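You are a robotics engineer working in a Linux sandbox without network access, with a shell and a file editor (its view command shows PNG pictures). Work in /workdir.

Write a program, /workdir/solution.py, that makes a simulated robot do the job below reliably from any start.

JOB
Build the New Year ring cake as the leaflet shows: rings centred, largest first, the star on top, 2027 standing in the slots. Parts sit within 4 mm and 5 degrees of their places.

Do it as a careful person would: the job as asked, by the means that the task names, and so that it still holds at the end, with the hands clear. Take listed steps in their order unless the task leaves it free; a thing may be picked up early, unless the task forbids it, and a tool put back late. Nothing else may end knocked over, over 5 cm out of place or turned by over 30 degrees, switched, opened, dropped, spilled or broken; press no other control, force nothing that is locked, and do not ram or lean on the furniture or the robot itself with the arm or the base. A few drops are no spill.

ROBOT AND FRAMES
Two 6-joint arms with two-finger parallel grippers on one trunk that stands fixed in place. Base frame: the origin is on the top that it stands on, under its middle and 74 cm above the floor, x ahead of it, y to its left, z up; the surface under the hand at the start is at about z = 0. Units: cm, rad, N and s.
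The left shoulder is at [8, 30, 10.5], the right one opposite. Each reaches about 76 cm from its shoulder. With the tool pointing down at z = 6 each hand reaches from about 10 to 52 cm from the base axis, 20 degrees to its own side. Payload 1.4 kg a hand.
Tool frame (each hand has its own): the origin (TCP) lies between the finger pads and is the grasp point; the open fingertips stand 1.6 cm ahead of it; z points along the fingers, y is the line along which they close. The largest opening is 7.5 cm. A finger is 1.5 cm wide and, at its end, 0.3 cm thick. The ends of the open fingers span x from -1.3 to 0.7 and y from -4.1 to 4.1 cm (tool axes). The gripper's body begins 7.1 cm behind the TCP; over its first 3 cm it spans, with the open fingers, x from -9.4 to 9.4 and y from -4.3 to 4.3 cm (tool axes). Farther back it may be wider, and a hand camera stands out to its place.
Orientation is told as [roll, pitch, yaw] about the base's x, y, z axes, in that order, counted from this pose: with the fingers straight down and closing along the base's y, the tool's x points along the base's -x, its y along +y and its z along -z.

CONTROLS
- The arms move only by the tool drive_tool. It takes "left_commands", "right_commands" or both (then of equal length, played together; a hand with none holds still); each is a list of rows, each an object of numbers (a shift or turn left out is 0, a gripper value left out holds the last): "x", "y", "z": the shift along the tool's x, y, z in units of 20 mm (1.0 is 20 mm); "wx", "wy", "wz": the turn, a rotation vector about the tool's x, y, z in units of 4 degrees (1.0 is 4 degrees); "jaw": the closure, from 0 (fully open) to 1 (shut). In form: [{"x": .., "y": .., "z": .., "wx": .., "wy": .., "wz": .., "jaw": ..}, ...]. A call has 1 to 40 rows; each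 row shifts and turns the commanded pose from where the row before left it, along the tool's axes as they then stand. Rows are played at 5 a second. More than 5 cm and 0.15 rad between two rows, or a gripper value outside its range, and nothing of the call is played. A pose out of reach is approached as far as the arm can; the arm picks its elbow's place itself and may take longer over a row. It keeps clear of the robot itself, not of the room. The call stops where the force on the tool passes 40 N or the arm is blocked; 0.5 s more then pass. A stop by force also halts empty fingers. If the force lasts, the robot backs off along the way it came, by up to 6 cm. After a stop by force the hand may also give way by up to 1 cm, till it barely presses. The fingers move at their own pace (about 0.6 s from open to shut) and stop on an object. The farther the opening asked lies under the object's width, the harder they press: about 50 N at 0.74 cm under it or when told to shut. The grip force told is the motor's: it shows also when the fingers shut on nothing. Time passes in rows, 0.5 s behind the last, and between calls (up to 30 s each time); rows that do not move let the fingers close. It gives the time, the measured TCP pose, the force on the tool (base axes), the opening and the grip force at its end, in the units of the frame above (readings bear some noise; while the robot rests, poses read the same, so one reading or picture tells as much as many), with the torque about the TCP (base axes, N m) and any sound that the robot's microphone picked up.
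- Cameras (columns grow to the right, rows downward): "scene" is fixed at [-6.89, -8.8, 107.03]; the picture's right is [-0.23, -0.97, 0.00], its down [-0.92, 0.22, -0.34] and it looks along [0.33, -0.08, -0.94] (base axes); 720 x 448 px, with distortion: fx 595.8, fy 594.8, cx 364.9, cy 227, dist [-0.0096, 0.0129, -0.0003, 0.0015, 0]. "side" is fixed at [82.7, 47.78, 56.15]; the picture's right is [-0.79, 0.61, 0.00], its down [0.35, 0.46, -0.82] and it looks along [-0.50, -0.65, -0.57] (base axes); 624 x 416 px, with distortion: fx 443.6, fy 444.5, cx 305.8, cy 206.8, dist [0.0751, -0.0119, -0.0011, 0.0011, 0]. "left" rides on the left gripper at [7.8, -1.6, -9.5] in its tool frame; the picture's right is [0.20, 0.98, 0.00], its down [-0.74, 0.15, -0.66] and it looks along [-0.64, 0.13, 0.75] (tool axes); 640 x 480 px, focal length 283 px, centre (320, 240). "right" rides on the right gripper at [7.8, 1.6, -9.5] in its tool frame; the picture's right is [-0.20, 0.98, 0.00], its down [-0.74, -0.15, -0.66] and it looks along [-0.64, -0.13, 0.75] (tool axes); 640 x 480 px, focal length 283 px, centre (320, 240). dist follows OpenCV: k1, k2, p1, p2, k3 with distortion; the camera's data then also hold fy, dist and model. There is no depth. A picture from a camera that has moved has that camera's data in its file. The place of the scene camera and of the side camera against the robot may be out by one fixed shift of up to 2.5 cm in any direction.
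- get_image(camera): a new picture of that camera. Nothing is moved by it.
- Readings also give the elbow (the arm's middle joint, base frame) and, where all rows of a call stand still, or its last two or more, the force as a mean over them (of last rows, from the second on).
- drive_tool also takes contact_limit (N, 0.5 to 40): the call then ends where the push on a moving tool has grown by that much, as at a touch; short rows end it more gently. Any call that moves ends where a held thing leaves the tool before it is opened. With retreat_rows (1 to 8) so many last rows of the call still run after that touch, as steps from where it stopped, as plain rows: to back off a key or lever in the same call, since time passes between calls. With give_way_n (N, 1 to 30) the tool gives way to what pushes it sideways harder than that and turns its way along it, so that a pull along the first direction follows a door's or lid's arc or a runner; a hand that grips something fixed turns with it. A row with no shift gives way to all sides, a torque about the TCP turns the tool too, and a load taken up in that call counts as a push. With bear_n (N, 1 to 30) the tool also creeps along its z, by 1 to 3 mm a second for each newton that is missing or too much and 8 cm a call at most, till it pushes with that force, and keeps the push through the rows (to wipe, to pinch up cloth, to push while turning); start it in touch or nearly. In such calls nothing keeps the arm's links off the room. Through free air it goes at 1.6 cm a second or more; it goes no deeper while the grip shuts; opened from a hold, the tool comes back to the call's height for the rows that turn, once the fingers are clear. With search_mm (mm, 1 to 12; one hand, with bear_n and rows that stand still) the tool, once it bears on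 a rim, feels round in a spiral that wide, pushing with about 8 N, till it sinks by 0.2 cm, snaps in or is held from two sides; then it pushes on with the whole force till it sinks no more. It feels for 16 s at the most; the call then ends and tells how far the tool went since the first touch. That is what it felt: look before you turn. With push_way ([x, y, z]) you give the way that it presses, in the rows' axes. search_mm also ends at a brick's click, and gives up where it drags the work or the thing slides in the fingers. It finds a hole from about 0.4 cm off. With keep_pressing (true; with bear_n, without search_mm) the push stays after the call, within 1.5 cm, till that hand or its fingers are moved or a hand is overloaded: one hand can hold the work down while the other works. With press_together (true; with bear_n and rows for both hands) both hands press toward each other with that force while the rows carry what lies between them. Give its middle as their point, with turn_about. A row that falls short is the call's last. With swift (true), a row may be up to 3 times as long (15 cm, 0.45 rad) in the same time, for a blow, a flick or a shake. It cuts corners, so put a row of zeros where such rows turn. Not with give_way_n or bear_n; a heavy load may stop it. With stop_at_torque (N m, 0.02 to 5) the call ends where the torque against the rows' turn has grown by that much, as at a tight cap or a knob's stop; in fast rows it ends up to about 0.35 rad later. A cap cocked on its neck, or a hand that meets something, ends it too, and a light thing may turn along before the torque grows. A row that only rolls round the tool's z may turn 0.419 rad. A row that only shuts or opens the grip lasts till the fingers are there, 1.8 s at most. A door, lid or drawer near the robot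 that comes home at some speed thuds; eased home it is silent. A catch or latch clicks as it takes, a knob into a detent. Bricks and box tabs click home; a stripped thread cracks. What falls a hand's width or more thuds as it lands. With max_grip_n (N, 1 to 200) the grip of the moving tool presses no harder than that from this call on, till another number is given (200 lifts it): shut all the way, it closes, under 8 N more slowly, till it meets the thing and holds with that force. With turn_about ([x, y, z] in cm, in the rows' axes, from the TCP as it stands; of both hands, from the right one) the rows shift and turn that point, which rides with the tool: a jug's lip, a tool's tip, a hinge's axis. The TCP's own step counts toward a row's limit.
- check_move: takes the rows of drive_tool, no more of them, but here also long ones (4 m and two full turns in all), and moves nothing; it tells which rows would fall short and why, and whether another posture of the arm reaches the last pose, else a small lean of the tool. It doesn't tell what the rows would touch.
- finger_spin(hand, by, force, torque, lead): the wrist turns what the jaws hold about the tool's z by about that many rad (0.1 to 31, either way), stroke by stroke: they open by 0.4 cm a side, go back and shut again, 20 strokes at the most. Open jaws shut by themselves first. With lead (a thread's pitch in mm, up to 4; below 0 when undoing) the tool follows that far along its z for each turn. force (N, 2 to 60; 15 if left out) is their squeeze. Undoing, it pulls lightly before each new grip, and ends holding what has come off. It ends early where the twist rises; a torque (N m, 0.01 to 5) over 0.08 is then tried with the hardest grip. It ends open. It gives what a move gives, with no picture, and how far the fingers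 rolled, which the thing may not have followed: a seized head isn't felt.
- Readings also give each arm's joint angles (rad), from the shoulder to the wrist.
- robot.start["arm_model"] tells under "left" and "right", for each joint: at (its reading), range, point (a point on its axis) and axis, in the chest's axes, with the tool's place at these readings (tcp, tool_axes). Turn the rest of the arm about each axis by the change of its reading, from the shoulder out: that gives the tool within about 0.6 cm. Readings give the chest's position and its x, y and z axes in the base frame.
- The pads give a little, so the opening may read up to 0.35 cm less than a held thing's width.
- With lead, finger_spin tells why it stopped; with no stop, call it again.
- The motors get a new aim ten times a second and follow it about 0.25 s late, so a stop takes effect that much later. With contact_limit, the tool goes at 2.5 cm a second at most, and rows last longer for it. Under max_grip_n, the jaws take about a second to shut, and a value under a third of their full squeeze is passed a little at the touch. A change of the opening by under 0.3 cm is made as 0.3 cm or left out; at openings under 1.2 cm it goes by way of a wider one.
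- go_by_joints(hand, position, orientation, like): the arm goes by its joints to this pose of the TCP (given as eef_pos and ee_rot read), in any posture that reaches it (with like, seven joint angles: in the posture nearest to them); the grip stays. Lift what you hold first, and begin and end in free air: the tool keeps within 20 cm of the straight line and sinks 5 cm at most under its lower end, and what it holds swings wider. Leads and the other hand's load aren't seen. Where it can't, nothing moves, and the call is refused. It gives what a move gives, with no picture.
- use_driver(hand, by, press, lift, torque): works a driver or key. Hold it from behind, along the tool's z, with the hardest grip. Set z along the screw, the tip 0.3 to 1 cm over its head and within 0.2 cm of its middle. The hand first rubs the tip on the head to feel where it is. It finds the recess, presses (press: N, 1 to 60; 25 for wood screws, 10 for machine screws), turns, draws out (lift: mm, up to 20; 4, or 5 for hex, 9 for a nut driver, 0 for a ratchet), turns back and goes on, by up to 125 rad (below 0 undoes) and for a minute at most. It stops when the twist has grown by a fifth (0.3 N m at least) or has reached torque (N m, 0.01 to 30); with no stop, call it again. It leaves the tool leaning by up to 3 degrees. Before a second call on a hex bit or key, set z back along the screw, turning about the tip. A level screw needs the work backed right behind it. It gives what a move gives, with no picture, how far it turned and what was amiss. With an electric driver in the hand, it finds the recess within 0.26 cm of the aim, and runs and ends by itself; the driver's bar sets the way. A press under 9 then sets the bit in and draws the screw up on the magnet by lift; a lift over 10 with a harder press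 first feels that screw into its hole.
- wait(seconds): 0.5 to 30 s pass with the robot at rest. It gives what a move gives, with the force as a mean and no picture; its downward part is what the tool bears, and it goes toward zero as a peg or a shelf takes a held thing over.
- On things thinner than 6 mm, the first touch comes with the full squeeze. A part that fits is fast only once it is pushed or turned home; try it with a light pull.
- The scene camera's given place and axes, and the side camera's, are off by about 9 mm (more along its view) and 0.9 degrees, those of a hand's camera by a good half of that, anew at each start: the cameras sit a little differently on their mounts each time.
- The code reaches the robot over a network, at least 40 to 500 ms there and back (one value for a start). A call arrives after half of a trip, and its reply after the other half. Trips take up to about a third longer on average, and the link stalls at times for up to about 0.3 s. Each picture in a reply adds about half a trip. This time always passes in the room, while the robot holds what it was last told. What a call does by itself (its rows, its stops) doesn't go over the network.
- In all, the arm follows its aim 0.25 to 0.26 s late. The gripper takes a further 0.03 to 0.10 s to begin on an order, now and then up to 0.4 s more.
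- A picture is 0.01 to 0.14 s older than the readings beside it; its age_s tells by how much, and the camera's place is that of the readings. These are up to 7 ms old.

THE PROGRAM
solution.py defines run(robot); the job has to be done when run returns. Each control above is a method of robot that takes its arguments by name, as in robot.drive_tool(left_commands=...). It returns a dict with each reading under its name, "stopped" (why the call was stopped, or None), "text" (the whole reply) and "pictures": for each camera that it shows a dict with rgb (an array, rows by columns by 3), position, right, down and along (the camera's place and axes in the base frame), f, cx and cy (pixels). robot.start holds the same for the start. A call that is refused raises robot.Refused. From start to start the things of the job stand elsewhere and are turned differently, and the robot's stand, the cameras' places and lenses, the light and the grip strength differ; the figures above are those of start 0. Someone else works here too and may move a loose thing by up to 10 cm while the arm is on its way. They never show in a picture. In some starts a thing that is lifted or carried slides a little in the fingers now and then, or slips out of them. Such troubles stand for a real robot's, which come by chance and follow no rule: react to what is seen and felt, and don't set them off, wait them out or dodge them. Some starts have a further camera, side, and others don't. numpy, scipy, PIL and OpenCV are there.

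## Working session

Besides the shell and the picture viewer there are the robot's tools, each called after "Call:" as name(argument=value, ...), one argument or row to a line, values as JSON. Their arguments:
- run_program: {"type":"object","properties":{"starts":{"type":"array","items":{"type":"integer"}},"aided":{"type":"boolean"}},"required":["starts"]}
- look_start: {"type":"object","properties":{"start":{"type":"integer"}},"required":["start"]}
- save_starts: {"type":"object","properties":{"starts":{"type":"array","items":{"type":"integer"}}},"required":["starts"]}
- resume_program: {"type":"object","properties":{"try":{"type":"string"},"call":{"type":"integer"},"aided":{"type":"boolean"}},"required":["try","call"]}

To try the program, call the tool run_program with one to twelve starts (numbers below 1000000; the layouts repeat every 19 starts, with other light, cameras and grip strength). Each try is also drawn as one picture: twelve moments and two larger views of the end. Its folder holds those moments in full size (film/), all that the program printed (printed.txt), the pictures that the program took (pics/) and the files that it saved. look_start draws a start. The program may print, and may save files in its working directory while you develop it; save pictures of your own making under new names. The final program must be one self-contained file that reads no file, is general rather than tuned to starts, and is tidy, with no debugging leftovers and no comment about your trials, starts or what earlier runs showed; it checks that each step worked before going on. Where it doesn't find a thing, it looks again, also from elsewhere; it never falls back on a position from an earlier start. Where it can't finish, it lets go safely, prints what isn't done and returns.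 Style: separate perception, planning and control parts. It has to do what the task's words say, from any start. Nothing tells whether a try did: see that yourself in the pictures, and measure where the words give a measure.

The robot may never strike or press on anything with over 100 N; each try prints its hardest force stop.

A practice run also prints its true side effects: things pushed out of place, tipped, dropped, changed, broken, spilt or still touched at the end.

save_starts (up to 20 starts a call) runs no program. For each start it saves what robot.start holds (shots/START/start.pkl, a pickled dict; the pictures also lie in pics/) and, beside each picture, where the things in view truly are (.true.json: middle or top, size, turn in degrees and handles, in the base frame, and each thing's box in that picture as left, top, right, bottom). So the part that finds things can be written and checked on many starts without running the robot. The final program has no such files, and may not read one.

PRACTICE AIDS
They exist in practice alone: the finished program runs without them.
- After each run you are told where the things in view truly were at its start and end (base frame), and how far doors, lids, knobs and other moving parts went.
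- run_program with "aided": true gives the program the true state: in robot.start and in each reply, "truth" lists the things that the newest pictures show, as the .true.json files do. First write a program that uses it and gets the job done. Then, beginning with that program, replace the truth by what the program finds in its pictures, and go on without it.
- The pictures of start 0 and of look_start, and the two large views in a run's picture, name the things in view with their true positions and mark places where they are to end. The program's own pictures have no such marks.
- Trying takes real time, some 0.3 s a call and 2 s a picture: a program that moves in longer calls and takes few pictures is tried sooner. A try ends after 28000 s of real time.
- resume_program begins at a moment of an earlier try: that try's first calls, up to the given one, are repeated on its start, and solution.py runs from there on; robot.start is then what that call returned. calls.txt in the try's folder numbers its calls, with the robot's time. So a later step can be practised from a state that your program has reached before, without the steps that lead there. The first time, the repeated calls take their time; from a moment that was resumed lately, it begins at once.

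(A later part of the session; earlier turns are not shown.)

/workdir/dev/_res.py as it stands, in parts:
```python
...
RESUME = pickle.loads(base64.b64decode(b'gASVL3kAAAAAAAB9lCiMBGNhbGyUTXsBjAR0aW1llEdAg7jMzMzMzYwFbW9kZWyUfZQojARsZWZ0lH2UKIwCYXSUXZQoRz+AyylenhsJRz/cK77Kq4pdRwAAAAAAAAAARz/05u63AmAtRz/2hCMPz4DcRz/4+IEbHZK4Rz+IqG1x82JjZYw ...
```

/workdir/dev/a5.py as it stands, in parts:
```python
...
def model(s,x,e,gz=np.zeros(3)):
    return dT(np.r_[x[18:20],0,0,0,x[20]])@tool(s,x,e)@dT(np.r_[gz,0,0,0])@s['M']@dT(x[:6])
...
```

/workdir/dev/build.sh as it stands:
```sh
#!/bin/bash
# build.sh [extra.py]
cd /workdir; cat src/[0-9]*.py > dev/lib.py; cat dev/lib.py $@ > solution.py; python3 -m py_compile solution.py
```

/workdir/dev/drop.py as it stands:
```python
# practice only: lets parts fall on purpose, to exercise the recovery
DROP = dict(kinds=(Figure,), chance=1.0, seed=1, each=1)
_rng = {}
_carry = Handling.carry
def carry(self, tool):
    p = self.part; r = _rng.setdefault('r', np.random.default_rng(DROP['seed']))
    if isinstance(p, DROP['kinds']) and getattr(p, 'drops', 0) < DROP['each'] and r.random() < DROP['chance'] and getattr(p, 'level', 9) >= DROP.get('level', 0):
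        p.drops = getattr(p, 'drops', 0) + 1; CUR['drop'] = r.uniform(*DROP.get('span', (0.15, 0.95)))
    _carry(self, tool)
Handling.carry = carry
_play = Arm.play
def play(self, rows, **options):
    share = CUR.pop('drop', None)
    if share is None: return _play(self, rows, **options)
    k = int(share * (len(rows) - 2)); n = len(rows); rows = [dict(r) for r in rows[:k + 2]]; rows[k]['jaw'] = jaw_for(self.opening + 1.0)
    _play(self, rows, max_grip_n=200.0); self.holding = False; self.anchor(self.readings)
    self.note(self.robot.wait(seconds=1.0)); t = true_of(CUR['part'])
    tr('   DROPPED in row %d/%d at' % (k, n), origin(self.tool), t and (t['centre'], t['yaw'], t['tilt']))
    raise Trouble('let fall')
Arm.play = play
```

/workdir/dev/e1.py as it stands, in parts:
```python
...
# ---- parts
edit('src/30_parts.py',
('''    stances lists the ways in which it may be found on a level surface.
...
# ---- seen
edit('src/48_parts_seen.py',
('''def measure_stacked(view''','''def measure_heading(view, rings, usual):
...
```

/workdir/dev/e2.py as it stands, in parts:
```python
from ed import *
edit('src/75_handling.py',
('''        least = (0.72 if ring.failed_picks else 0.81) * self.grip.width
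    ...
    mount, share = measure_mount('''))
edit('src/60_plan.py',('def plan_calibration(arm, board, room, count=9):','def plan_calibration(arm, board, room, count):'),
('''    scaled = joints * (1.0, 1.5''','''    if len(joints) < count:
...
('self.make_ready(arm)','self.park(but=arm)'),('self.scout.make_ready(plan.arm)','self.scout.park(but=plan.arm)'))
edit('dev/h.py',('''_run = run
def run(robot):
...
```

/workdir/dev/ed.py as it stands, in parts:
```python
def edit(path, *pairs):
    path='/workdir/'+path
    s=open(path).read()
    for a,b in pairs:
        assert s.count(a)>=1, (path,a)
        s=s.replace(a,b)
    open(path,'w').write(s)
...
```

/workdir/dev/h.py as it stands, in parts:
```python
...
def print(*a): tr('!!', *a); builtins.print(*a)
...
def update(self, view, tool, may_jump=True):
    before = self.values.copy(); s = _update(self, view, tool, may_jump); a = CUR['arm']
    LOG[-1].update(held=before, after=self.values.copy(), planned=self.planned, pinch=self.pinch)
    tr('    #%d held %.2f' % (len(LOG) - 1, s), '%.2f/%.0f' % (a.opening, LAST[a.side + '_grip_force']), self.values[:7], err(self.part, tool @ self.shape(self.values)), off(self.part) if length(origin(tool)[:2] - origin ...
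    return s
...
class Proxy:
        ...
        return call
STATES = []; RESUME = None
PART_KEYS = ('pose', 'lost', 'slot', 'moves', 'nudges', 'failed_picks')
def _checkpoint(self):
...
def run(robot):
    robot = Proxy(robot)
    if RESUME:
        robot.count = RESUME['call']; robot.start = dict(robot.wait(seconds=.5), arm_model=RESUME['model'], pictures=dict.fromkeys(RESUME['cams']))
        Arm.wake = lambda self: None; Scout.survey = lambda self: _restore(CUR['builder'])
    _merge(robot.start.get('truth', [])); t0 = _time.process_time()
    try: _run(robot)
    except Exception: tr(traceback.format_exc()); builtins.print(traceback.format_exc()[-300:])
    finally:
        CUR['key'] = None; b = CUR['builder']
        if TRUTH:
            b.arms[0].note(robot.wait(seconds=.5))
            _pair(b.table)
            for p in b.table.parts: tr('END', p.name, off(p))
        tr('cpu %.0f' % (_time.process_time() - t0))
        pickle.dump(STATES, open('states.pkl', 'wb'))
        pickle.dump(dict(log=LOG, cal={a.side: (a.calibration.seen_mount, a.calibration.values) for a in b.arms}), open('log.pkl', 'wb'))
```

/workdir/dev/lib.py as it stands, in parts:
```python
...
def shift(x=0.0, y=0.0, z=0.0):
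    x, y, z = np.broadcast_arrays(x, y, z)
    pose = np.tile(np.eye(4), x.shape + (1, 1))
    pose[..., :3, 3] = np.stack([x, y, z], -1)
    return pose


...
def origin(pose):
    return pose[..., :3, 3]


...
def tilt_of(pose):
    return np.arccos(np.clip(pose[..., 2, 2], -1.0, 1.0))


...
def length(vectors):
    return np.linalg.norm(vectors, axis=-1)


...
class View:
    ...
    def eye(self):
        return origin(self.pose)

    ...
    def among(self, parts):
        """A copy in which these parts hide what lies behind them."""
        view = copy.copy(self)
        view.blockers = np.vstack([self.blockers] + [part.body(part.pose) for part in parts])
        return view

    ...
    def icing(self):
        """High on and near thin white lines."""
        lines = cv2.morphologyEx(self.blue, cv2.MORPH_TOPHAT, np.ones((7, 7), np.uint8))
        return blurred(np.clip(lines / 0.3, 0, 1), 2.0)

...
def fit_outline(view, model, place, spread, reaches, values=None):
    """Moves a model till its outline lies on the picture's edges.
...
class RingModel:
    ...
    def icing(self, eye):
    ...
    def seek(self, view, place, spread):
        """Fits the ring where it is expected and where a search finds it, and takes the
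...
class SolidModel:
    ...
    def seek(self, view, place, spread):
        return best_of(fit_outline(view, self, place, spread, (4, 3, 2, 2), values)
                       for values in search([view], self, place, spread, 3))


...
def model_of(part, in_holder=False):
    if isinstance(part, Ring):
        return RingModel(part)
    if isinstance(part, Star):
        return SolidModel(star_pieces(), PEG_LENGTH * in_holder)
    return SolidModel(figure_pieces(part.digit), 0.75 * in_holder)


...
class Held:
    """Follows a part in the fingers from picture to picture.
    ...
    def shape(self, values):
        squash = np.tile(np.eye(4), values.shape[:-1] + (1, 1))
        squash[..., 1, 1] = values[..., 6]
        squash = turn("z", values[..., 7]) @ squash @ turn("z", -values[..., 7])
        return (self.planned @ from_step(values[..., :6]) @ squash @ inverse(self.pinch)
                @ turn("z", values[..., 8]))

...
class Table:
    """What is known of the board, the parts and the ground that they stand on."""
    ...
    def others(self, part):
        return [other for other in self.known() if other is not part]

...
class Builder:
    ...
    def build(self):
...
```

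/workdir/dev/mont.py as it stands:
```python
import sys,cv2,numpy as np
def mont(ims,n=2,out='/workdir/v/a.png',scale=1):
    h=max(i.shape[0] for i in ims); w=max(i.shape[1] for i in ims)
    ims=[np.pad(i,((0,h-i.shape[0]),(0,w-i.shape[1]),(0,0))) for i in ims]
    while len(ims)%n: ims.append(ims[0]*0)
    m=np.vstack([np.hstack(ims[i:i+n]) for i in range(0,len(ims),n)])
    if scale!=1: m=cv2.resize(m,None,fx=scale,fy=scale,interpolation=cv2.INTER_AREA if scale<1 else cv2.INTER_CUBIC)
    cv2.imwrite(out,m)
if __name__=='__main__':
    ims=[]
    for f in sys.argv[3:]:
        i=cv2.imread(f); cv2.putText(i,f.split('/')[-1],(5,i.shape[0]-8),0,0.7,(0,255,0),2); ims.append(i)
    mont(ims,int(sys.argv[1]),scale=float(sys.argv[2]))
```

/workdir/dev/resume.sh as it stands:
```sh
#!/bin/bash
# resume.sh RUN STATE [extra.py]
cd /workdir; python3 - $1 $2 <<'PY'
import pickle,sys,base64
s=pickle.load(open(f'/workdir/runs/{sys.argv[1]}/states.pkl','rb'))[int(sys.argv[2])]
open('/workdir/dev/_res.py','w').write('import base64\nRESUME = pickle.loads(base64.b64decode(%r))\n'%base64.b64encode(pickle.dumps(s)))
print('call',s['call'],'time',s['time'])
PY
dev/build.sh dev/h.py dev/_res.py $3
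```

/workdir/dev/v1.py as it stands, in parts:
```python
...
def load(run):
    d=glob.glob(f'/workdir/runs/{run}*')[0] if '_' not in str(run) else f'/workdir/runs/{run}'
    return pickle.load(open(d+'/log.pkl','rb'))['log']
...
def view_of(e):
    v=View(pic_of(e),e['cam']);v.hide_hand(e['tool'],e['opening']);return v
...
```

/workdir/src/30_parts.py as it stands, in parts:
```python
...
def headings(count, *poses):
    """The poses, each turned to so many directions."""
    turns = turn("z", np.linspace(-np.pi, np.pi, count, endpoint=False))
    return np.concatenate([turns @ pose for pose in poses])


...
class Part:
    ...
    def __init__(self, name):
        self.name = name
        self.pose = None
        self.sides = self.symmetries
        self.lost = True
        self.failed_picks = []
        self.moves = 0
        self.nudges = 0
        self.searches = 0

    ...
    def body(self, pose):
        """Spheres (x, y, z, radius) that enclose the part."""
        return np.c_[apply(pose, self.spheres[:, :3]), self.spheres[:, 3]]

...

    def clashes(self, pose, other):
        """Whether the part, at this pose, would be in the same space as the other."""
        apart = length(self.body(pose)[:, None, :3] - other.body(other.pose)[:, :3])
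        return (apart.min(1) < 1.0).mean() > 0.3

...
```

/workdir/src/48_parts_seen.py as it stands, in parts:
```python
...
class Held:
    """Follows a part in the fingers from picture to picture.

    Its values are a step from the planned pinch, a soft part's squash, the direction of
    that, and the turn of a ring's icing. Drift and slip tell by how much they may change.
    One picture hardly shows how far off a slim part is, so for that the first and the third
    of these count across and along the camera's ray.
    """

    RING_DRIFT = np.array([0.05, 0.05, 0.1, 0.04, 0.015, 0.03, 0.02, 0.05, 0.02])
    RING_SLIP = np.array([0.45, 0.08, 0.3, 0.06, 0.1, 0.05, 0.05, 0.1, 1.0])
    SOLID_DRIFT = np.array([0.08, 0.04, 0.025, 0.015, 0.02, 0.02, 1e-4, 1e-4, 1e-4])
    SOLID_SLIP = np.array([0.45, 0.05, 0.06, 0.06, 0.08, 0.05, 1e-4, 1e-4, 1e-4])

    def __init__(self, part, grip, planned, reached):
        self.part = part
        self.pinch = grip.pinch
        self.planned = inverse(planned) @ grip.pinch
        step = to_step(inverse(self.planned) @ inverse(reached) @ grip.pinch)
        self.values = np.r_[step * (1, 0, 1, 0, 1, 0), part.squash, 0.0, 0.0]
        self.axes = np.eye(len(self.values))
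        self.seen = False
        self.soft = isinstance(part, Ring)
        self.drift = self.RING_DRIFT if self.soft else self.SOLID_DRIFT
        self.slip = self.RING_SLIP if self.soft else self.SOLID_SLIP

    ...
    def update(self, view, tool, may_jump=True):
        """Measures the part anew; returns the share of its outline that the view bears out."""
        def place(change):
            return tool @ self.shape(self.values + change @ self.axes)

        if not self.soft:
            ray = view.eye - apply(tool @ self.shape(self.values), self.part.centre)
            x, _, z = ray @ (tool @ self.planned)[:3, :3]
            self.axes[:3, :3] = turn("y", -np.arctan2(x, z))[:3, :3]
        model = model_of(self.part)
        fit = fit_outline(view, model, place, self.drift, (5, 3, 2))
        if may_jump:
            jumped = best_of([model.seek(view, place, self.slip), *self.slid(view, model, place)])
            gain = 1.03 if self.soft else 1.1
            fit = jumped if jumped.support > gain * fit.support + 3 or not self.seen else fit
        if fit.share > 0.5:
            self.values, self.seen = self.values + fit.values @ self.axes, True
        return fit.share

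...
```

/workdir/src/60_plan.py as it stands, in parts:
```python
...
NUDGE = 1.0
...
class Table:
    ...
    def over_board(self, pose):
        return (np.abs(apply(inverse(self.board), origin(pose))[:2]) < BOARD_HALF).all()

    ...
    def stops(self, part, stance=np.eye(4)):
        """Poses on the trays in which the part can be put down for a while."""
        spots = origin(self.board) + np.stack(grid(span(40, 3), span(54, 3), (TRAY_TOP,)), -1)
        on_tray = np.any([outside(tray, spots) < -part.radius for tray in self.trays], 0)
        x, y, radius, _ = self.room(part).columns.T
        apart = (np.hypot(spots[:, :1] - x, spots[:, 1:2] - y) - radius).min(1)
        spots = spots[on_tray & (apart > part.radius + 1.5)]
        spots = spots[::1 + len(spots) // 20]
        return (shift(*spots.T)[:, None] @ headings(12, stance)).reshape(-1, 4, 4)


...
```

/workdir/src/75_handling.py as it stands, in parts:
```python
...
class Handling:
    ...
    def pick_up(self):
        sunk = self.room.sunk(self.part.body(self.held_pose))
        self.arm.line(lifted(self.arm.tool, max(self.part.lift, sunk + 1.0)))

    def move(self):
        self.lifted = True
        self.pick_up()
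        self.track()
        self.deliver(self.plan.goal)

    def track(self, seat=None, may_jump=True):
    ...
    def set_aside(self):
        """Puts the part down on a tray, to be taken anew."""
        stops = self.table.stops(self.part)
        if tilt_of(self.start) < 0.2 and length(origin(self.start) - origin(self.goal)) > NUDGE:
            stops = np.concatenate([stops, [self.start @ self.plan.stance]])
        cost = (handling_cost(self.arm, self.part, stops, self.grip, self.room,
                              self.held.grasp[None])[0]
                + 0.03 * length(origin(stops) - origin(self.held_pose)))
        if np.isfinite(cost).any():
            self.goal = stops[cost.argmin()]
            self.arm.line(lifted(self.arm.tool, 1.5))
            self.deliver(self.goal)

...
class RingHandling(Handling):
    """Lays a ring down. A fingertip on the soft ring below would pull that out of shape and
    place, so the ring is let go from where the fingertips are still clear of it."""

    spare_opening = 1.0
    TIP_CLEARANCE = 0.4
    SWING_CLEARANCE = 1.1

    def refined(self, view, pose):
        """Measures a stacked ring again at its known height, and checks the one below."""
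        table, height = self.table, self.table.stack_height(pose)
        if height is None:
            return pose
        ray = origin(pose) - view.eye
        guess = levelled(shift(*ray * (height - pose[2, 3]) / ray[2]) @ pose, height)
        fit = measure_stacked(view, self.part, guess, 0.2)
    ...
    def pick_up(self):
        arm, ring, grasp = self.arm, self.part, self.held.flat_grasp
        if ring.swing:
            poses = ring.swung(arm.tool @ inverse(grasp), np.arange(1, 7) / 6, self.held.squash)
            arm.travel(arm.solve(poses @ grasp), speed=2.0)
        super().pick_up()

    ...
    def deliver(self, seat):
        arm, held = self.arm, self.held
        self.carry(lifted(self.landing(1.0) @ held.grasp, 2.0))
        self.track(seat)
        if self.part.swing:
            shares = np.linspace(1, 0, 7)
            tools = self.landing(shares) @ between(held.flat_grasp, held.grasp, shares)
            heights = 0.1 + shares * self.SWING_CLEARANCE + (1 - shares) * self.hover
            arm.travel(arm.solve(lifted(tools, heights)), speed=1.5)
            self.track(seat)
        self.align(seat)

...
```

View /workdir/v/a.png

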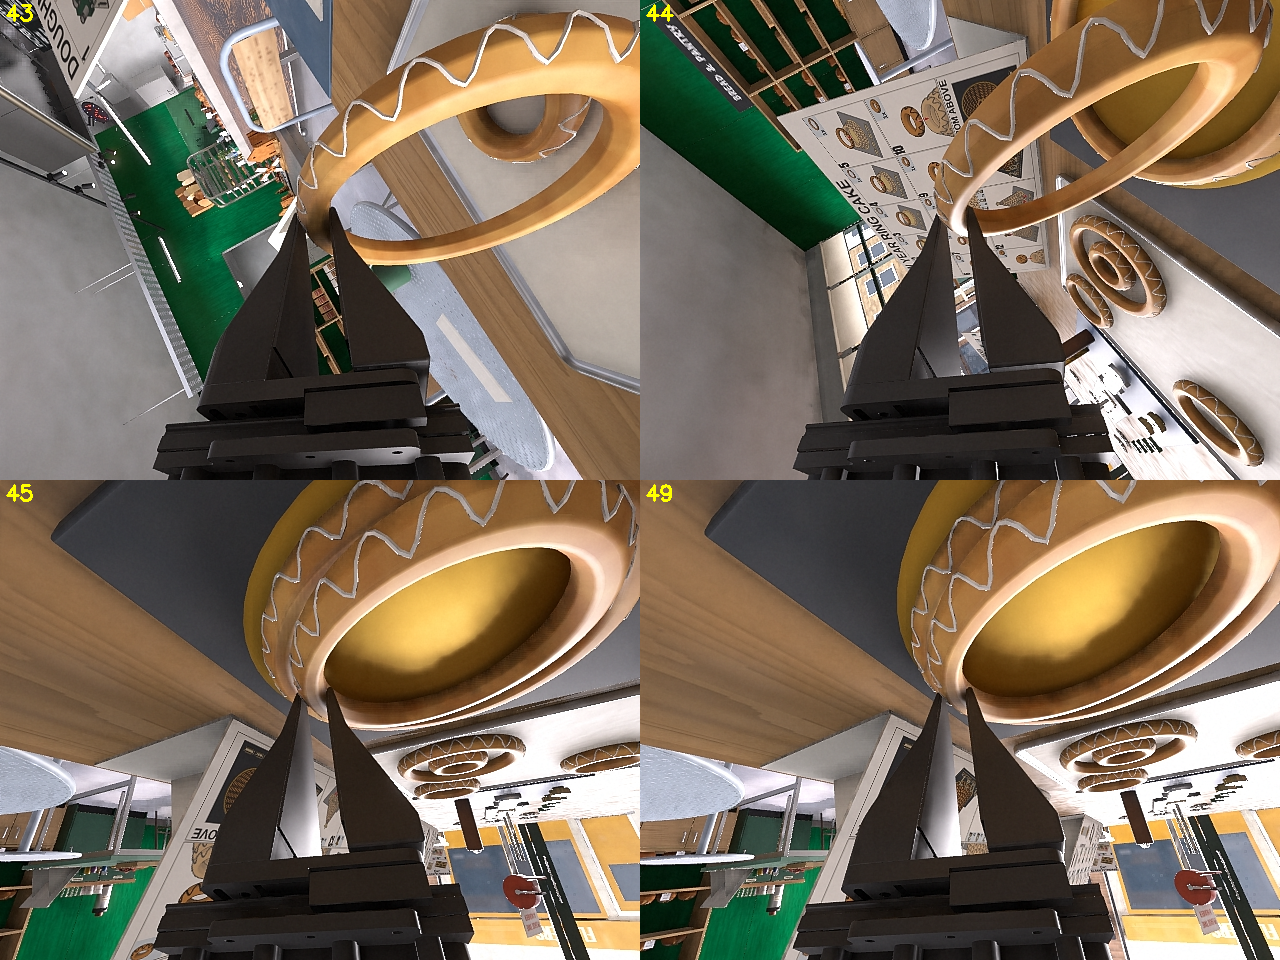

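```bash
cd /workdir; cat src/40_view.py | sed -n 130,331p; cat src/44_ring.py
```

```text
        return (np.clip(pixels[..., 1] + 0.5, 0, rows - 1).astype(int),
                np.clip(pixels[..., 0] + 0.5, 0, columns - 1).astype(int))

    def nearest(self, image, pixels):
        return image[self.indices(pixels)]

    def sample(self, image, pixels):
        return cv2.remap(image, pixels.astype(np.float32), None, cv2.INTER_LINEAR,
                         borderMode=cv2.BORDER_REPLICATE)

    def shows(self, pixels):
        return self.nearest(self.hidden, pixels) == 0

    def hide(self, points, border=3):
        """Marks the pixels that a convex body with these corners covers."""
        hull = cv2.convexHull(np.clip(self.pixels(points), -3000, 3000).round().astype(np.int32))
        cv2.fillPoly(self.hidden, [hull], 1)
        cv2.polylines(self.hidden, [hull], True, 1, 2 * border + 1)

    def hide_hand(self, tool, opening):
        for sign, names in itertools.product((-1, 1), (
                ("tip", "nail", "knee", "heel", "back"),
                ("knee", "shoulder", "back", "root", "far root", "far shoulder"))):
            corners = np.array([FINGER[name] for name in names])
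            self.hide(apply(tool, (corners + (0, opening / 2, 0)) * (1, sign, 1)))
        self.hide(apply(tool, np.stack(grid((-8.8, 0.0), (-6.5, 6.5), (-12.0, -5.4)), -1)))


@dataclass
class Outline:
    """Points on a thing's edges, the edges' directions, the way inward and each edge's kind."""

    points: np.ndarray
    along: np.ndarray
    inward: np.ndarray
    kind: np.ndarray = 0

    def __post_init__(self):
        self.kind = np.broadcast_to(self.kind, len(self.points))

    @staticmethod
    def line(start, end, inward, count, trim=0.1, kind=0):
        start, end = np.array(start, float), np.array(end, float)
        shares = trim + (1 - 2 * trim) * (np.arange(count) + 0.5) / count
        return Outline(start + np.outer(shares, end - start),
                       np.tile(unit(end - start), (count, 1)), np.tile(inward, (count, 1)), kind)

    @staticmethod
    def join(pieces):
        return Outline(*map(np.concatenate, zip(*(vars(piece).values() for piece in pieces))))

    def __getitem__(self, chosen):
        return Outline(*(values[chosen] for values in vars(self).values()))

    def thinned(self, count):
        return self[np.linspace(0, len(self.points) - 1, min(count, len(self.points))).astype(int)]

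    def seen_in(self, view, pose):
        """The pixels of the points, and unit normals there that point inward."""
        pixels = view.pixels(apply(pose, self.points))
        along = unit(view.pixels(apply(pose, self.points + 0.01 * self.along)) - pixels)
        inward = view.pixels(apply(pose, self.points + 0.01 * self.inward)) - pixels
        normals = along[:, ::-1] * (1, -1)
        return pixels, normals * np.where((normals * inward).sum(1) < 0, -1, 1)[:, None]


def outline_in(view, model, pose):
    """What the view shows of a model's outline."""
    outline = model.outline(apply(np.linalg.inv(pose), view.eye))
    points = apply(pose, outline.points)
    return outline[view.shows(view.pixels(points)) & view.unblocked(points)]


@dataclass
class Fit:
    """A measured pose, and how many of the outline's visible points bear it out."""

    pose: np.ndarray
    values: np.ndarray
    covariance: np.ndarray = None
    count: int = 0
    share: float = 0.0
    support: float = 0.0

    @property
    def sound(self):
        return self.share > 0.55 and self.count > 25


def scan(view, image, pixels, normals, reach, margin):
    """The image along each normal, in half pixels, out to reach and a margin more."""
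    offsets = np.arange(-reach - margin, reach + margin + 0.01, 0.5)
    return view.sample(image, pixels[:, None] + normals[:, None] * offsets[:, None])


def find_peaks(values):
    """For each scan, the offset (px) of its peak from its middle, and the peak's height."""
    best = values.argmax(1)
    inner = np.clip(best, 1, values.shape[1] - 2)
    before, peak, after = (values[np.arange(len(best)), inner + k] for k in (-1, 0, 1))
    fraction = np.clip(0.5 * (before - after) / np.minimum(before - 2 * peak + after, -1e-9), -1, 1)
    return (inner + fraction - (values.shape[1] - 1) / 2) / 2, np.where(best == inner, peak, 0.0)


def find_steps(view, image, pixels, normals, reach):
    profile = scan(view, image, pixels, normals, reach, 1)
    return find_peaks(profile[:, 4:] - profile[:, :-4])


def centred(view, pixels, normals, offsets):
    """The offsets, moved to where the colour is half way between the edge's two sides."""
    colours = scan(view, view.colour, pixels + normals * offsets[:, None], normals, 2, 0)
    colours = colours - colours[:, :1]
    shares = (colours * colours[:, -1:]).sum(-1) / ((colours[:, -1:] ** 2).sum(-1) + 1e-6)
    return offsets + 2 - np.trapezoid(np.clip(shares, 0, 1), dx=0.5)


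def around(pose):
    return lambda values: pose @ from_step(values)


def fit_outline(view, model, place, spread, reaches, values=None):
    """Moves a model till its outline lies on the picture's edges.

    place gives the model's pose for some values, which are expected within spread of zero.
    reaches are the distances (px) within which edges are sought, round by round.
    """
    spread = np.asarray(spread, float)
    values = np.zeros(len(spread)) if values is None else values
    stiffness = np.diag(spread ** -2)
    for reach in reaches:
        pose = place(values)
        outline = outline_in(view, model, pose)
        if len(outline.points) < 8:
            return Fit(pose, values)
        pixels, normals = outline.seen_in(view, pose)
        offsets, found = model.edges(view, pose, outline, pixels, normals, reach)
        targets = pixels + normals * offsets[:, None]
        scale = max(model.roughness, reach / 5)
        for _ in range(4):
            poses = place(values + 1e-4 * np.eye(len(values) + 1, len(values), -1))
            errors = ((targets - view.pixels(apply(poses, outline.points))) * normals).sum(-1)
            error, slope = errors[0], (errors[0] - errors[1:]) / 1e-4
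            weighted = slope * found / (1 + (error / scale) ** 2) / (2 * scale) ** 2
            information = weighted @ slope.T + stiffness
            values = values + np.linalg.solve(information, weighted @ error - stiffness @ values)
    agreeing = found & (np.abs(error) < 2 * model.roughness)
    closeness = found / (1 + (error / model.roughness / 1.5) ** 2)
    return Fit(place(values), values, np.linalg.inv(information), agreeing.sum(), agreeing.mean(),
               closeness.sum() * closeness.mean())


def joint_score(views, model, poses, **options):
    """How well the views together show the model, at poses that are much like the first."""
    def score(view):
        outline = model.outline(apply(np.linalg.inv(poses[0]), view.eye))
        outline = outline[view.unblocked(apply(poses[0], outline.points))].thinned(130)
        return model.score(view, outline, poses, **options)

    return sum(map(score, views))


def search(views, model, place, spread, leads=1):
    """The values within spread for which the model scores best, by ever narrower draws
    about each of the best first ones."""
    def draw(best, share, count):
        drawn = best[np.arange(count) % len(best)]
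        drawn = np.vstack([best, drawn + random.normal(size=drawn.shape) * spread * share])
        return drawn[np.argsort(-joint_score(views, model, place(drawn)))]

    random = np.random.default_rng(0)
    first = draw(np.zeros((1, len(spread))), 1.0, 2000)
    return [draw(draw(first[lead:4 * leads:leads], 0.35, 600)[:8], 0.12, 400)[0]
            for lead in range(leads)]


def best_of(fits):
    return max(fits, key=lambda fit: fit.support)


def mean_shown(view, pixels, values):
    """The mean over the points in view; at least half of all points count."""
    shown = view.shows(pixels)
    return (values * shown).sum(-1) / np.maximum(shown.sum(-1), 0.5 * shown.shape[-1] + 1e-9)


def edge_match(view, outline, poses, roughly):
    """For poses that are turned alike, how well edges of the picture run along the outline."""
    _, normals = outline.seen_in(view, poses[0])
    directions = np.round(np.arctan2(normals[:, 1], normals[:, 0]) * 8 / np.pi).astype(int) % 8
    pixels = view.pixels(apply(poses, outline.points))
    return mean_shown(view, pixels, view.edge_maps[int(roughly)][(*view.indices(pixels), directions)])


def contrast(view, image, outline, poses, depth, limits=(-np.inf, np.inf)):
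    """For each pose, the mean rise of the image across the outline."""
    inner, outer = (view.pixels(apply(poses, outline.points + sign * depth * outline.inward))
                    for sign in (1, -1))
    rise = np.clip(view.nearest(image, inner) - view.nearest(image, outer), *limits)
    return mean_shown(view, inner, rise * view.shows(outer))


# ======================================================================================
# Perception: rings
# ======================================================================================

SILHOUETTE, ICING = 0, 1


def likeness(hues, hue):
    """1 for the given hue, falling to 0 for others."""
    return np.exp(-0.5 * (((hues - hue) / (0.11, 0.2)) ** 2).sum(-1))


class RingModel:
    """The inner and outer silhouette of a ring, and the wave of icing round its outside."""

    roughness = 0.6
    SECTION = np.array([(-0.15, 0.0), (-0.01, 0.2), (0.0, 0.8), (-0.45, 1.4),
                        (-1.18, 1.4), (-1.52, 0.82), (-1.5, 0.22), (-1.32, 0.0)])
    WAVE = np.array([(0.01, 0.28), (0.06, 0.47), (0.01, 0.83), (-0.2, 1.21), (-0.33, 1.35)])

    def __init__(self, ring):
        self.radius = ring.radius
        self.middle = ring.middle
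        self.waves = ring.waves
        self.radial = circle(int(30 + 9 * ring.radius))
        self.crest = self.radial * ring.middle + RING_HEIGHT * UP

    def silhouette(self, eye):
        section = self.SECTION + (self.radius, 0)
        radius, height = section.T
        bearing = np.arctan2(radius - (self.radial @ eye)[:, None], eye[2] - height)
        pieces = []
        for sign in (1, -1):
            touched = section[(sign * bearing).argmax(1)]
            points = self.radial * touched[:, :1] + UP * touched[:, 1:]
            along = unit(np.roll(points, -1, 0) - np.roll(points, 1, 0))
            slope = sign * (sign * bearing).max(1)[:, None]
            inward = -sign * (self.radial * np.cos(slope) + UP * np.sin(slope))
            pieces.append(Outline(points, along, inward, SILHOUETTE))
        return Outline.join(pieces)

    def icing(self, eye):
        radial = circle(8 * self.waves)
        offset, height = np.tile(self.WAVE[[2, 3, 4, 3, 2, 1, 0, 1]].T, self.waves)
        corners = radial * (self.radius + offset)[:, None] + np.outer(height, UP)
        points = (corners + np.roll(corners, -1, 0)) / 2
        along = unit(np.roll(corners, -1, 0) - corners)
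        outward = unit(points - radial * self.middle - 0.6 * UP)
        wave = Outline(points, along, np.cross(along, outward), ICING)
        return wave[(outward * unit(eye - points)).sum(1) > 0.25]

    def outline(self, eye):
        outline = Outline.join([self.silhouette(eye), self.icing(eye)])
        rays = outline.points + np.multiply.outer(np.arange(0.8, 2 * self.radius, 0.4),
                                                  unit(eye - outline.points))
        from_core = np.hypot(length(rays[..., :2]) - self.middle, rays[..., 2] - RING_HEIGHT / 2)
        return outline[from_core.min(0) > 0.64]

    def edges(self, view, pose, outline, pixels, normals, reach):
        crest = view.pixels(apply(pose, self.crest))
        hues = view.nearest(view.hue, crest)[view.shows(crest)]
        hues = np.vstack([hues[likeness(hues, DOUGH_HUE) > 0.2], DOUGH_HUE])
        dough = np.sqrt(likeness(scan(view, view.hue, pixels, normals, reach, 1),
                                 np.median(hues, 0)))
        levels = scan(view, view.levels, pixels, normals, reach, 1)
        offsets, rise = find_peaks(0.5 * (dough[:, 4:] - dough[:, :-4])
                                   + length(levels[:, 4:] - levels[:, :-4]))
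        blue = scan(view, view.blue, pixels, normals, reach, 3)
        lines, height = find_peaks(blue[:, 6:-6] - np.maximum(blue[:, :-12], blue[:, 12:]))
        icing = outline.kind == ICING
        return np.where(icing, lines, offsets), np.where(icing, height > 0.12, rise > 0.15)

    def score(self, view, outline, poses, roughly=False):
        pixels = view.pixels(apply(poses, outline.points[outline.kind == ICING]))
        icing = mean_shown(view, pixels, view.nearest(view.icing, pixels))
        rim = outline[outline.kind == SILHOUETTE]
        if roughly:
            pixels = view.pixels(apply(poses, rim.points + 0.35 * rim.inward))
            dough = mean_shown(view, pixels, np.minimum(view.nearest(view.dough, pixels), 0.7))
            return edge_match(view, rim, poses, roughly) + 0.5 * dough + 0.2 * icing
        return (0.7 * contrast(view, view.dough, rim, poses, 0.3) + 0.4 * icing
                + contrast(view, view.levels[..., 0], rim, poses, 0.25, (0.0, 0.8)))

    def seek(self, view, place, spread):
        """Fits the ring where it is expected and where a search finds it, and takes the
        best fit. The last value turns its icing."""
        def fit(values):
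            scores = self.score(view, outline_in(view, self, place(values)), place(values + turns))
            return fit_outline(view, self, place, np.r_[spread[:-1], 10.0], (8, 5, 3, 2),
                               values + turns[scores.argmax()])

        turns = np.outer(np.arange(16) * np.pi / 8 / self.waves, np.eye(len(spread))[-1])
        found = search([view], self, place, np.r_[spread[:-1], np.pi / self.waves], 3)
        return best_of(map(fit, [0 * spread, *found]))
```

```bash
cd /workdir/dev; cat > o1.py <<'E'
from v1 import *
import time
T=Table([np.eye(4)]*2)
def truth(e,p):
    t=e['truth'].get('almond ring%.1f'%(2*p.radius));return t
for run in sys.argv[1:]:
    L=load(run)
    for i,e in enumerate(L):
        if 'held' not in e or e['part']>9 or len(e['held'])!=9: continue
        p=T.parts[e['part']]
        for q,pose in zip(T.parts,e['poses']): q.pose=pose;q.lost=pose is None
        h=Held(p,p.grips[0],np.eye(4),np.eye(4));h.planned=e['planned'];h.pinch=e['pinch'];h.values=e['after'].copy();h.seen=True
        v=view_of(e).among(T.others(p));m=model_of(p)
        place=lambda c:e['tool']@h.shape(h.values+c)
        f=fit_outline(v,m,place,h.drift,(5,3,2))
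        if f.share>0.66: continue
        t0=time.time()
        g=m.seek(v,place,np.array([0.6,0.1,0.45,0.2,0.2,0.1,0.08,0.1,1.0]))
        t=truth(e,p)
        print(run,i,p.name[4:8],'%.2f/%d'%(f.share,f.count),'T%d'%np.degrees(tilt_of(f.pose)),'-> %.2f/%d'%(g.share,g.count),'T%d'%np.degrees(tilt_of(g.pose)),'true',t and t['tilt'],g.values[:7],'%.1fs'%(time.time()-t0))
E
python3 o1.py 046_start21 046_start23 046_start30 041_start9 041_start110 037_start113
```

```text
046_start21 44 14.8 0.18/35 T65 -> 0.72/145 T79 true 77 [-0.45 -0.01 -0.23 -0.23  0.22  0.04 -0.08] 0.3s
046_start21 46 14.8 0.57/116 T8 -> 0.87/166 T7 true 8 [-0.29  0.01  0.08 -0.   -0.01 -0.02  0.01] 0.3s
046_start21 47 14.8 0.61/123 T8 -> 0.90/170 T7 true 9 [-0.25  0.    0.08 -0.01 -0.01 -0.02  0.01] 0.3s
046_start21 49 14.8 0.39/77 T7 -> 0.85/160 T9 true 10 [-0.28 -0.01  0.05 -0.04  0.   -0.02  0.  ] 0.3s
046_start23 50 14.8 0.39/69 T1 -> 0.74/138 T1 true 2 [-0.08 -0.02 -0.04 -0.05 -0.01  0.01 -0.04] 0.3s
046_start23 51 14.8 0.39/67 T1 -> 0.72/134 T1 true 1 [-0.12 -0.02 -0.03 -0.04 -0.01  0.01 -0.05] 0.3s
046_start23 52 14.8 0.36/62 T1 -> 0.74/136 T2 true 2 [-0.09 -0.02 -0.05 -0.05 -0.    0.02 -0.04] 0.3s
046_start30 43 14.8 0.27/50 T1 -> 0.79/154 T3 true 4 [ 0.16  0.02 -0.1  -0.05  0.01 -0.01  0.01] 0.3s
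046_start30 44 14.8 0.42/80 T0 -> 0.76/146 T0 true 1 [ 0.03  0.03 -0.17  0.03 -0.   -0.03  0.  ] 0.3s
041_start9 54 14.8 0.63/117 T2 -> 0.84/164 T4 true 4 [ 0.02 -0.04 -0.02 -0.05 -0.02  0.02 -0.01] 0.3s
041_start9 58 13.6 0.64/100 T5 -> 0.66/103 T5 true 0 [ 0.02  0.    0.    0.    0.    0.   -0.  ] 0.3s
041_start9 61 13.6 0.66/120 T1 -> 0.60/111 T1 true 1 [ 0.01  0.03 -0.07 -0.    0.02  0.01 -0.  ] 0.3s
041_start9 64 13.6 0.30/52 T1 -> 0.50/87 T1 true 0 [-0.15  0.02 -0.21 -0.02  0.02  0.   -0.02] 0.3s
041_start9 65 13.6 0.32/55 T0 -> 0.73/125 T0 true 0 [-0.28  0.   -0.1  -0.01  0.   -0.01 -0.05] 0.3s
041_start110 52 13.6 0.66/92 T2 -> 0.65/93 T2 true 2 [ 0.04  0.01  0.02 -0.   -0.    0.01  0.  ] 0.3s
041_start110 53 13.6 0.51/75 T3 -> 0.75/109 T3 true 3 [-0.03 -0.01  0.12 -0.01 -0.02 -0.01 -0.02] 0.3s
041_start110 61 12.4 0.25/41 T2 -> 0.78/127 T2 true 1 [-0.04  0.01 -0.11 -0.01 -0.02 -0.   -0.09] 0.3s
041_start110 77 10.0 0.64/93 T2 -> 0.67/97 T1 true 3 [ 0.09 -0.04 -0.02 -0.01 -0.02  0.02 -0.01] 0.3s
037_start113 89 10.0 0.60/93 T5 -> 0.58/90 T5 true 0 [ 0.04 -0.    0.   -0.01 -0.    0.    0.  ] 0.2s
```

```bash
cd /workdir; cat > /tmp/e.py <<'E'
import sys; sys.path.insert(0,'dev')
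from ed import *
edit('src/75_handling.py',
("    TIP_CLEARANCE = 0.4\n    SWING_CLEARANCE = 1.1\n","    TIP_CLEARANCE = 0.4\n"),
("heights = 0.1 + shares * self.SWING_CLEARANCE + (1 - shares) * self.hover","heights = 0.1 + (1 - shares) * self.hover"),
("""        self.lifted = True
        self.pick_up()
""","""        self.lifted = True
        if not self.table.over_board(self.start) and tilt_of(self.start) < 0.2:
            self.part.home = self.start @ self.plan.stance
        self.pick_up()
"""),
("""        if tilt_of(self.start) < 0.2 and length(origin(self.start) - origin(self.goal)) > NUDGE:
            stops = np.concatenate([stops, [self.start @ self.plan.stance]])
""",""))
edit('src/30_parts.py',
("""        self.pose = None
        self.sides""","""        self.pose = None
        self.home = None
        self.sides"""),
("""    def clashes(self, pose, other):""","""    def gap(self, pose, other):
        \"\"\"How far the part, at this pose, would be from the other, as seen from above.\"\"\"
        apart = self.body(pose)[:, None] - other.body(other.pose) * (1, 1, 1, -1)
        return (length(apart[..., :2]) - apart[..., 3]).min()

    def clashes(self, pose, other):"""))
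edit('src/60_plan.py',
('''        """Poses on the trays in which the part can be put down for a while."""''',
'''        """Poses in which the part can be put down for a while: on the trays, or at the
        place from which it was taken."""'''),
("""        return (shift(*spots.T)[:, None] @ headings(12, stance)).reshape(-1, 4, 4)
""","""        stops = (shift(*spots.T)[:, None] @ headings(12, stance)).reshape(-1, 4, 4)
        if part.home is not None and tilt_of(stance) < 0.2:
            if all(part.gap(part.home, other) > 0.2 for other in self.others(part)):
                stops = np.concatenate([stops, part.home @ part.sides])
        return stops
"""))
edit('src/48_parts_seen.py',
("""    def __init__(self, part, grip, planned, reached):""","""    WRENCH = np.array([1.3, 1.2, 1.5, 3.0, 2.0, 2.0, 1.5, 1.0, 1.0])

    def __init__(self, part, grip, planned, reached):"""),
("""0.05, 1e-4, 1e-4, 1e-4])

    WRENCH""","""0.05, 1e-4, 1e-4, 1e-4])
    WRENCH"""),
("""        if fit.share > 0.5:
            self.values, self.seen""","""        if fit.share < 0.6:
            wrenched = model.seek(view, place, self.WRENCH * self.slip)
            if wrenched.share > 0.65 and wrenched.support > 1.3 * fit.support:
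                fit = wrenched
        if fit.share > 0.5:
            self.values, self.seen"""),
("""    that, and the turn of a ring's icing. Drift and slip tell by how much they may change.
""","""    that, and the turn of a ring's icing. Drift and slip tell by how much they may change,
    and wrench by what factor the search widens when the part is not found within that.
"""))
edit('dev/h.py',("'pose', 'lost', 'slot'","'pose', 'home', 'lost', 'slot'"))
E
python3 /tmp/e.py; dev/build.sh dev/h.py; cat dev/ed.py; cat src/46_solid.py | sed -n 60,134p
```

```text
def edit(path, *pairs):
    path='/workdir/'+path
    s=open(path).read()
    for a,b in pairs:
        assert s.count(a)>=1, (path,a)
        s=s.replace(a,b)
    open(path,'w').write(s)
def cut(path,a,b,new):
    path='/workdir/'+path
    s=open(path).read();i=s.index(a);j=s.index(b,i) if b else len(s)
    open(path,'w').write(s[:i]+new+s[j:])
        planes, samples = [], []
        for corners, material in pieces:
            hull = ConvexHull(corners)
            planes.append(np.unique(hull.equations.round(5), axis=0))
            normals = hull.equations[:, :3]
            for (face, corner), other in np.ndenumerate(hull.neighbors):
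                if face < other and normals[face] @ normals[other] < 0.9999:
                    start, end = hull.points[np.delete(hull.simplices[face], corner)]
                    count = int(np.ceil(length(end - start) / step))
                    inward = -unit(normals[face] + normals[other])
                    samples.append((Outline.line(start, end, inward, count, 0.0, material),
                                    np.tile(normals[[face, other]], (count, 1, 1))))
        edges = Outline.join([edge for edge, _ in samples])
        high = edges.points[:, 2] >= lowest
        self.all_edges = edges[high]
        self.normals = np.vstack([normals for _, normals in samples])[high]
        sizes = [len(piece) for piece in planes]
        self.planes, self.firsts = np.vstack(planes), np.cumsum([0] + sizes[:-1])
        self.materials = np.repeat([material for _, material in pieces], sizes)

    def first_hit(self, eye, points):
        """On the rays through the points: the first face's normal and material, and how far
        before the point it lies."""
        slope = unit(points - eye) @ self.planes[:, :3].T + 1e-12
        crossing = -(self.planes @ np.r_[eye, 1]) / slope
        enters = np.maximum.reduceat(np.where(slope < 0, crossing, 0), self.firsts, 1)
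        leaves = np.minimum.reduceat(np.where(slope > 0, crossing, np.inf), self.firsts, 1)
        depth = np.where(enters < leaves, enters, 1e6).min(1)
        face = np.abs(crossing - depth[:, None]).argmin(1)
        looks = np.c_[self.planes[face, :3], self.materials[face]] * (depth < 1e6)[:, None]
        return looks, length(points - eye) - depth

    def outline(self, eye):
        facing = (self.normals * (eye - self.all_edges.points)[:, None]).sum(-1) > 0
        sharp = (self.normals[:, 0] * self.normals[:, 1]).sum(1) < 0.6
        rim = self.all_edges[facing.any(1) & (sharp | ~facing.all(1))]
        rim = rim[self.first_hit(eye, rim.points)[1] < 0.05]
        across = unit(np.cross(rim.along, eye - rim.points))
        rim.inward = across * np.where((across * rim.inward).sum(1) < 0, -1, 1)[:, None]
        deeper, inner, outer, farther = (self.first_hit(eye, rim.points + depth * rim.inward)[0]
                                         for depth in (0.14, 0.03, -0.03, -0.14))
        crease = inner[:, 3] == outer[:, 3]
        clear = ((inner[:, 3] == rim.kind) & (length(inner - outer) > 0.9)
                 & (length(outer - farther) < 0.9) & (~crease | (length(inner - deeper) < 0.9)))
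        rim.kind = np.where(crease, CREASE, rim.kind)
        return rim[clear]

    def edges(self, view, pose, outline, pixels, normals, reach):
        """The nearest clear changes of colour that run along the outline; but none if what
        should be cream is as red as wood."""
        levels = scan(view, view.levels, pixels, normals, reach, 1)
        change = length(levels[:, 4:] - levels[:, :-4])
        nearness = 1 - 0.3 * np.linspace(-1, 1, change.shape[1]) ** 2
        offsets, clarity = find_peaks(change / (change + 0.2) * nearness)
        offsets = centred(view, pixels, normals, offsets)
        found = pixels + normals * offsets[:, None]
        across, along = (length(np.diff(scan(view, view.levels, found, way, 0, 1)[:, ::4], axis=1))
                         for way in (normals, normals[:, ::-1] * (1, -1)))
        redness = view.nearest(view.hue, found + 2 * normals)[outline.kind == CREAM, 0]
        wooden = reach <= 2 and (redness > 0.15).sum() > len(redness) / 2
        return offsets, (clarity > 0.27) & (across > 1.7 * along)[:, 0] & (not wooden)

    def score(self, view, outline, poses, roughly=False):
        score = 0.5 * edge_match(view, outline, poses, roughly)
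        for kind, image in ((CREAM, view.blue), (CHOCOLATE, view.cocoa), (GOLD, view.golden)):
            if (chosen := outline.kind == kind).any():
                score += chosen.mean() * contrast(view, image, outline[chosen], poses,
                                                  0.32 if roughly else 0.18, (-0.5, 0.5))
        return score

    def seek(self, view, place, spread):
        return best_of(fit_outline(view, self, place, spread, (4, 3, 2, 2), values)
                       for values in search([view], self, place, spread, 3))
```

```bash
cd /workdir; cat > /tmp/e.py <<'E'
import sys; sys.path.insert(0,'dev')
from ed import *
edit('src/75_handling.py',("self.part.home = self.start @ self.plan.stance","self.part.home = self.start"))
edit('dev/resume.sh',("s=pickle.load(open(f'/workdir/runs/{sys.argv[1]}/states.pkl','rb'))[int(sys.argv[2])]",
"""S=pickle.load(open(f'/workdir/runs/{sys.argv[1]}/states.pkl','rb'));s=S[int(sys.argv[2])]
for p,q in zip(s['parts'],S[1]['parts']):
    if 'home' not in p and p['moves']: p['home']=q['pose']"""))
E
python3 /tmp/e.py; grep state runs/046_start21/trace.txt; dev/resume.sh 046_start21 4
```

```text
  13 -- state 0 call 5
 217 -- state 1 call 68
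 268 -- state 2 call 102
 342 -- state 3 call 146
 384 -- state 4 call 156
call 156 time 384.2
```

```bash
cd /workdir; cat > dev/resume.sh <<'E'
#!/bin/bash
# resume.sh "RUN STATE [DROPDICT]" ...   (extra: env FULL=dropdict for unresumed runs)
cd /workdir; python3 - "$@" <<'PY'
import pickle,sys,base64,os
out=[]
for a in sys.argv[1:]:
    run,k,*drop=a.split(None,2)
    S=pickle.load(open(f'/workdir/runs/{run}/states.pkl','rb'));s=S[int(k)]
    for p,q in zip(s['parts'],S[1]['parts'] if len(S)>1 else s['parts']):
        if 'home' not in p and p['moves']: p['home']=q['pose']
    s['drop']=drop[0] if drop else None
    print(run,'call',s['call'],'time',s['time']);out.append(s)
open('/workdir/dev/_res.py','w').write('import base64\nRESUMES = pickle.loads(base64.b64decode(%r))\nFULL = %r\n'%(base64.b64encode(pickle.dumps(out)),os.environ.get('FULL')))
PY
dev/build.sh dev/h.py dev/_res.py dev/drop.py
E
cat > /tmp/e.py <<'E'
import sys; sys.path.insert(0,'dev')
from ed import *
edit('dev/h.py',("STATES = []; RESUME = None","STATES = []; RESUME = None; RESUMES = []; FULL = None; DROP = {}"),
("""    robot = Proxy(robot)
""","""    global RESUME
    robot = Proxy(robot)
    if robot.start['time'] > 1: RESUME = min(RESUMES, key=lambda s: abs(s['time'] - robot.start['time']))
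    DROP.update(eval(((RESUME['drop'] if RESUME else FULL) or '{}')))
    DROP.setdefault('seed', int(abs(sum(robot.start['left_eef_pos'])) * 1000))
"""))
edit('dev/drop.py',("DROP = dict(kinds=(Figure,), chance=1.0, seed=1, each=1)\n",""),
("if isinstance(p, DROP['kinds']) and getattr(p, 'drops', 0) < DROP['each'] and r.random() < DROP['chance'] and","if getattr(p, 'drops', 0) < DROP.get('each', 1) and r.random() < DROP.get(type(p).__name__, 0) and"))
E
python3 /tmp/e.py; dev/resume.sh "046_start21 4" "041_start110 12 dict(Figure=1,seed=1)"
```

```text
046_start21 call 156 time 384.2
041_start110 call 379 time 631.1
```

Call:
resume_program(
  try="041_start110",
  call=379,
  aided=true,
)

```text
start 110: the program ran to its end; ended at 976 s after 172 calls; force stops 0; side effects: none; picture: runs/047_start110/film.png
truly, at the start (base frame, cm): slate cake board middle [36.5, -26.0, 1.0], turned -90.0 degrees; almond ring middle [24.3, 8.5, 1.1], turned -92.0 degrees; almond ring middle [31.6, -62.2, 1.1], turned -91.0 degrees; almond ring middle [40.2, -3.7, 1.1], turned -92.0 degrees; almond ring middle [18.4, -49.3, 1.1], turned -91.0 degrees; almond ring middle [12.6, -63.9, 1.1], turned -91.0 degrees; almond ring middle [43.7, 11.0, 1.1], turned -92.0 degrees; almond ring middle [24.3, 8.5, 1.1], turned -92.0 degrees; almond ring middle [31.6, -62.2, 1.1], turned -91.0 degrees; almond ring middle [40.2, -3.7, 1.1], turned -92.0 degrees; almond ring middle [18.4, -49.3, 1.1], turned -91.0 degrees; chocolate star topper middle [20.0, -6.4, 3.9], turned -92.0 degrees; chocolate figure two middle [15.9, -22.8, 3.7], turned -87.0 degrees; chocolate figure zero middle [16.5, -34.8, 3.7], turned -87.0 degrees; chocolate figure two middle [16.2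, -28.8, 3.7], turned -87.0 degrees; chocolate figure seven middle [15.7, -16.9, 3.7], turned -87.0 degrees
truly, at the end (base frame, cm): slate cake board middle [36.5, -26.0, 1.0], turned -90.0 degrees; almond ring middle [38.9, -25.9, 1.9], turned -159.0 degrees; almond ring middle [39.1, -26.0, 3.3], turned -51.0 degrees; almond ring middle [39.0, -25.9, 4.7], turned -110.0 degrees; almond ring middle [39.1, -26.0, 6.1], turned -29.0 degrees; almond ring middle [39.1, -26.0, 7.5], turned 2.0 degrees; almond ring middle [39.2, -26.0, 8.9], turned -135.0 degrees; almond ring middle [39.2, -25.9, 10.3], turned -123.0 degrees; almond ring middle [39.1, -26.0, 11.7], turned -45.0 degrees; almond ring middle [39.0, -26.0, 13.1], turned -105.0 degrees; almond ring middle [39.1, -26.1, 14.5], turned -45.0 degrees; chocolate star topper middle [39.2, -26.1, 17.6], turned -90.0 degrees; chocolate figure two middle [16.1, -22.7, 3.7], turned -87.0 degrees; chocolate figure zero middle [26.3, -23.5, 4.1], turned 90.0 degrees; chocolate figure two middle [15.3, -28.6, 3.6], turned -87.0 degrees; chocolate figure seven middle [15.8, -16.8, 3.7], turned -87.0 degrees
Trouble: let fall
Trouble: the left arm was stopped: stopped in row 2 (left hand): the arm was blocked (hand on something outside); the commanded pose is now the measured one
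Trouble: the fingers did not get down beside a figure 2
Trouble: a figure 2 has moved
Giving up: a figure 2 is out of reach
Not in place: a figure 2, a figure 2, a figure 7.
```

Call:
resume_program(
  try="046_start21",
  call=156,
  aided=true,
)

```text
start 21: the program ran to its end; ended at 2027 s after 1194 calls; force stops 0; side effects: none; picture: runs/048_start21/film.png
truly, at the start (base frame, cm): slate cake board middle [36.5, 3.8, 1.0], turned -91.0 degrees; almond ring middle [22.3, 38.5, 1.1], turned -89.0 degrees; almond ring middle [49.9, -35.0, 1.1], turned -96.0 degrees; almond ring middle [38.9, 27.4, 1.1], turned -89.0 degrees; almond ring middle [37.8, -21.1, 1.1], turned -96.0 degrees; almond ring middle [30.8, -35.1, 1.1], turned -96.0 degrees; almond ring middle [41.5, 42.3, 1.1], turned -89.0 degrees; almond ring middle [22.3, 38.5, 1.1], turned -89.0 degrees; almond ring middle [49.9, -35.0, 1.1], turned -96.0 degrees; almond ring middle [38.9, 27.4, 1.1], turned -89.0 degrees; almond ring middle [37.8, -21.1, 1.1], turned -96.0 degrees; chocolate star topper middle [19.0, 23.4, 3.9], turned -89.0 degrees; chocolate figure two middle [15.9, 6.7, 3.7], turned -105.0 degrees; chocolate figure zero middle [12.8, -4.9, 3.7], turned -105.0 degrees; chocolate figure two middle [14.3, 0.9, 3.7], turned -105.0 degrees; chocolate figure seven middle [17.4, 12.4, 3.7], turned -105.0 degrees
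truly, at the end (base frame, cm): slate cake board middle [36.5, 3.8, 1.0], turned -91.0 degrees; almond ring middle [39.1, 3.8, 1.9], turned -172.0 degrees; almond ring middle [39.1, 3.7, 3.3], turned -28.0 degrees; almond ring middle [39.1, 3.7, 4.7], turned -134.0 degrees; almond ring middle [39.2, 3.9, 6.1], turned -77.0 degrees; almond ring middle [38.9, 3.8, 7.5], turned -35.0 degrees; almond ring middle [39.0, 3.7, 8.9], turned -151.0 degrees; almond ring middle [39.0, 3.8, 10.3], turned -106.0 degrees; almond ring middle [39.0, 3.7, 11.7], turned -62.0 degrees; almond ring middle [39.2, 3.6, 13.1], turned -106.0 degrees; almond ring middle [38.8, 4.2, 14.5], turned -76.0 degrees; chocolate star topper middle [38.7, 4.3, 17.6], turned 88.0 degrees; chocolate figure two middle [26.5, 11.6, 4.1], turned -92.0 degrees; chocolate figure zero middle [26.4, 6.6, 4.1], turned -93.0 degrees; chocolate figure two middle [26.2, 1.7, 4.1], turned -92.0 degrees; chocolate figure seven middle [26.1, -3.5, 4.1], turned -94.0 degrees
Trouble: the 11.2 cm ring gives too much in the fingers
Trouble: a figure 7 is not where it was
Trouble: a figure 7 does not go into its seat
Trouble: a figure 7 does not go into its seat
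Trouble: a figure 7 does not go into its seat
Giving up: the time is up
Not in place: the star.
```

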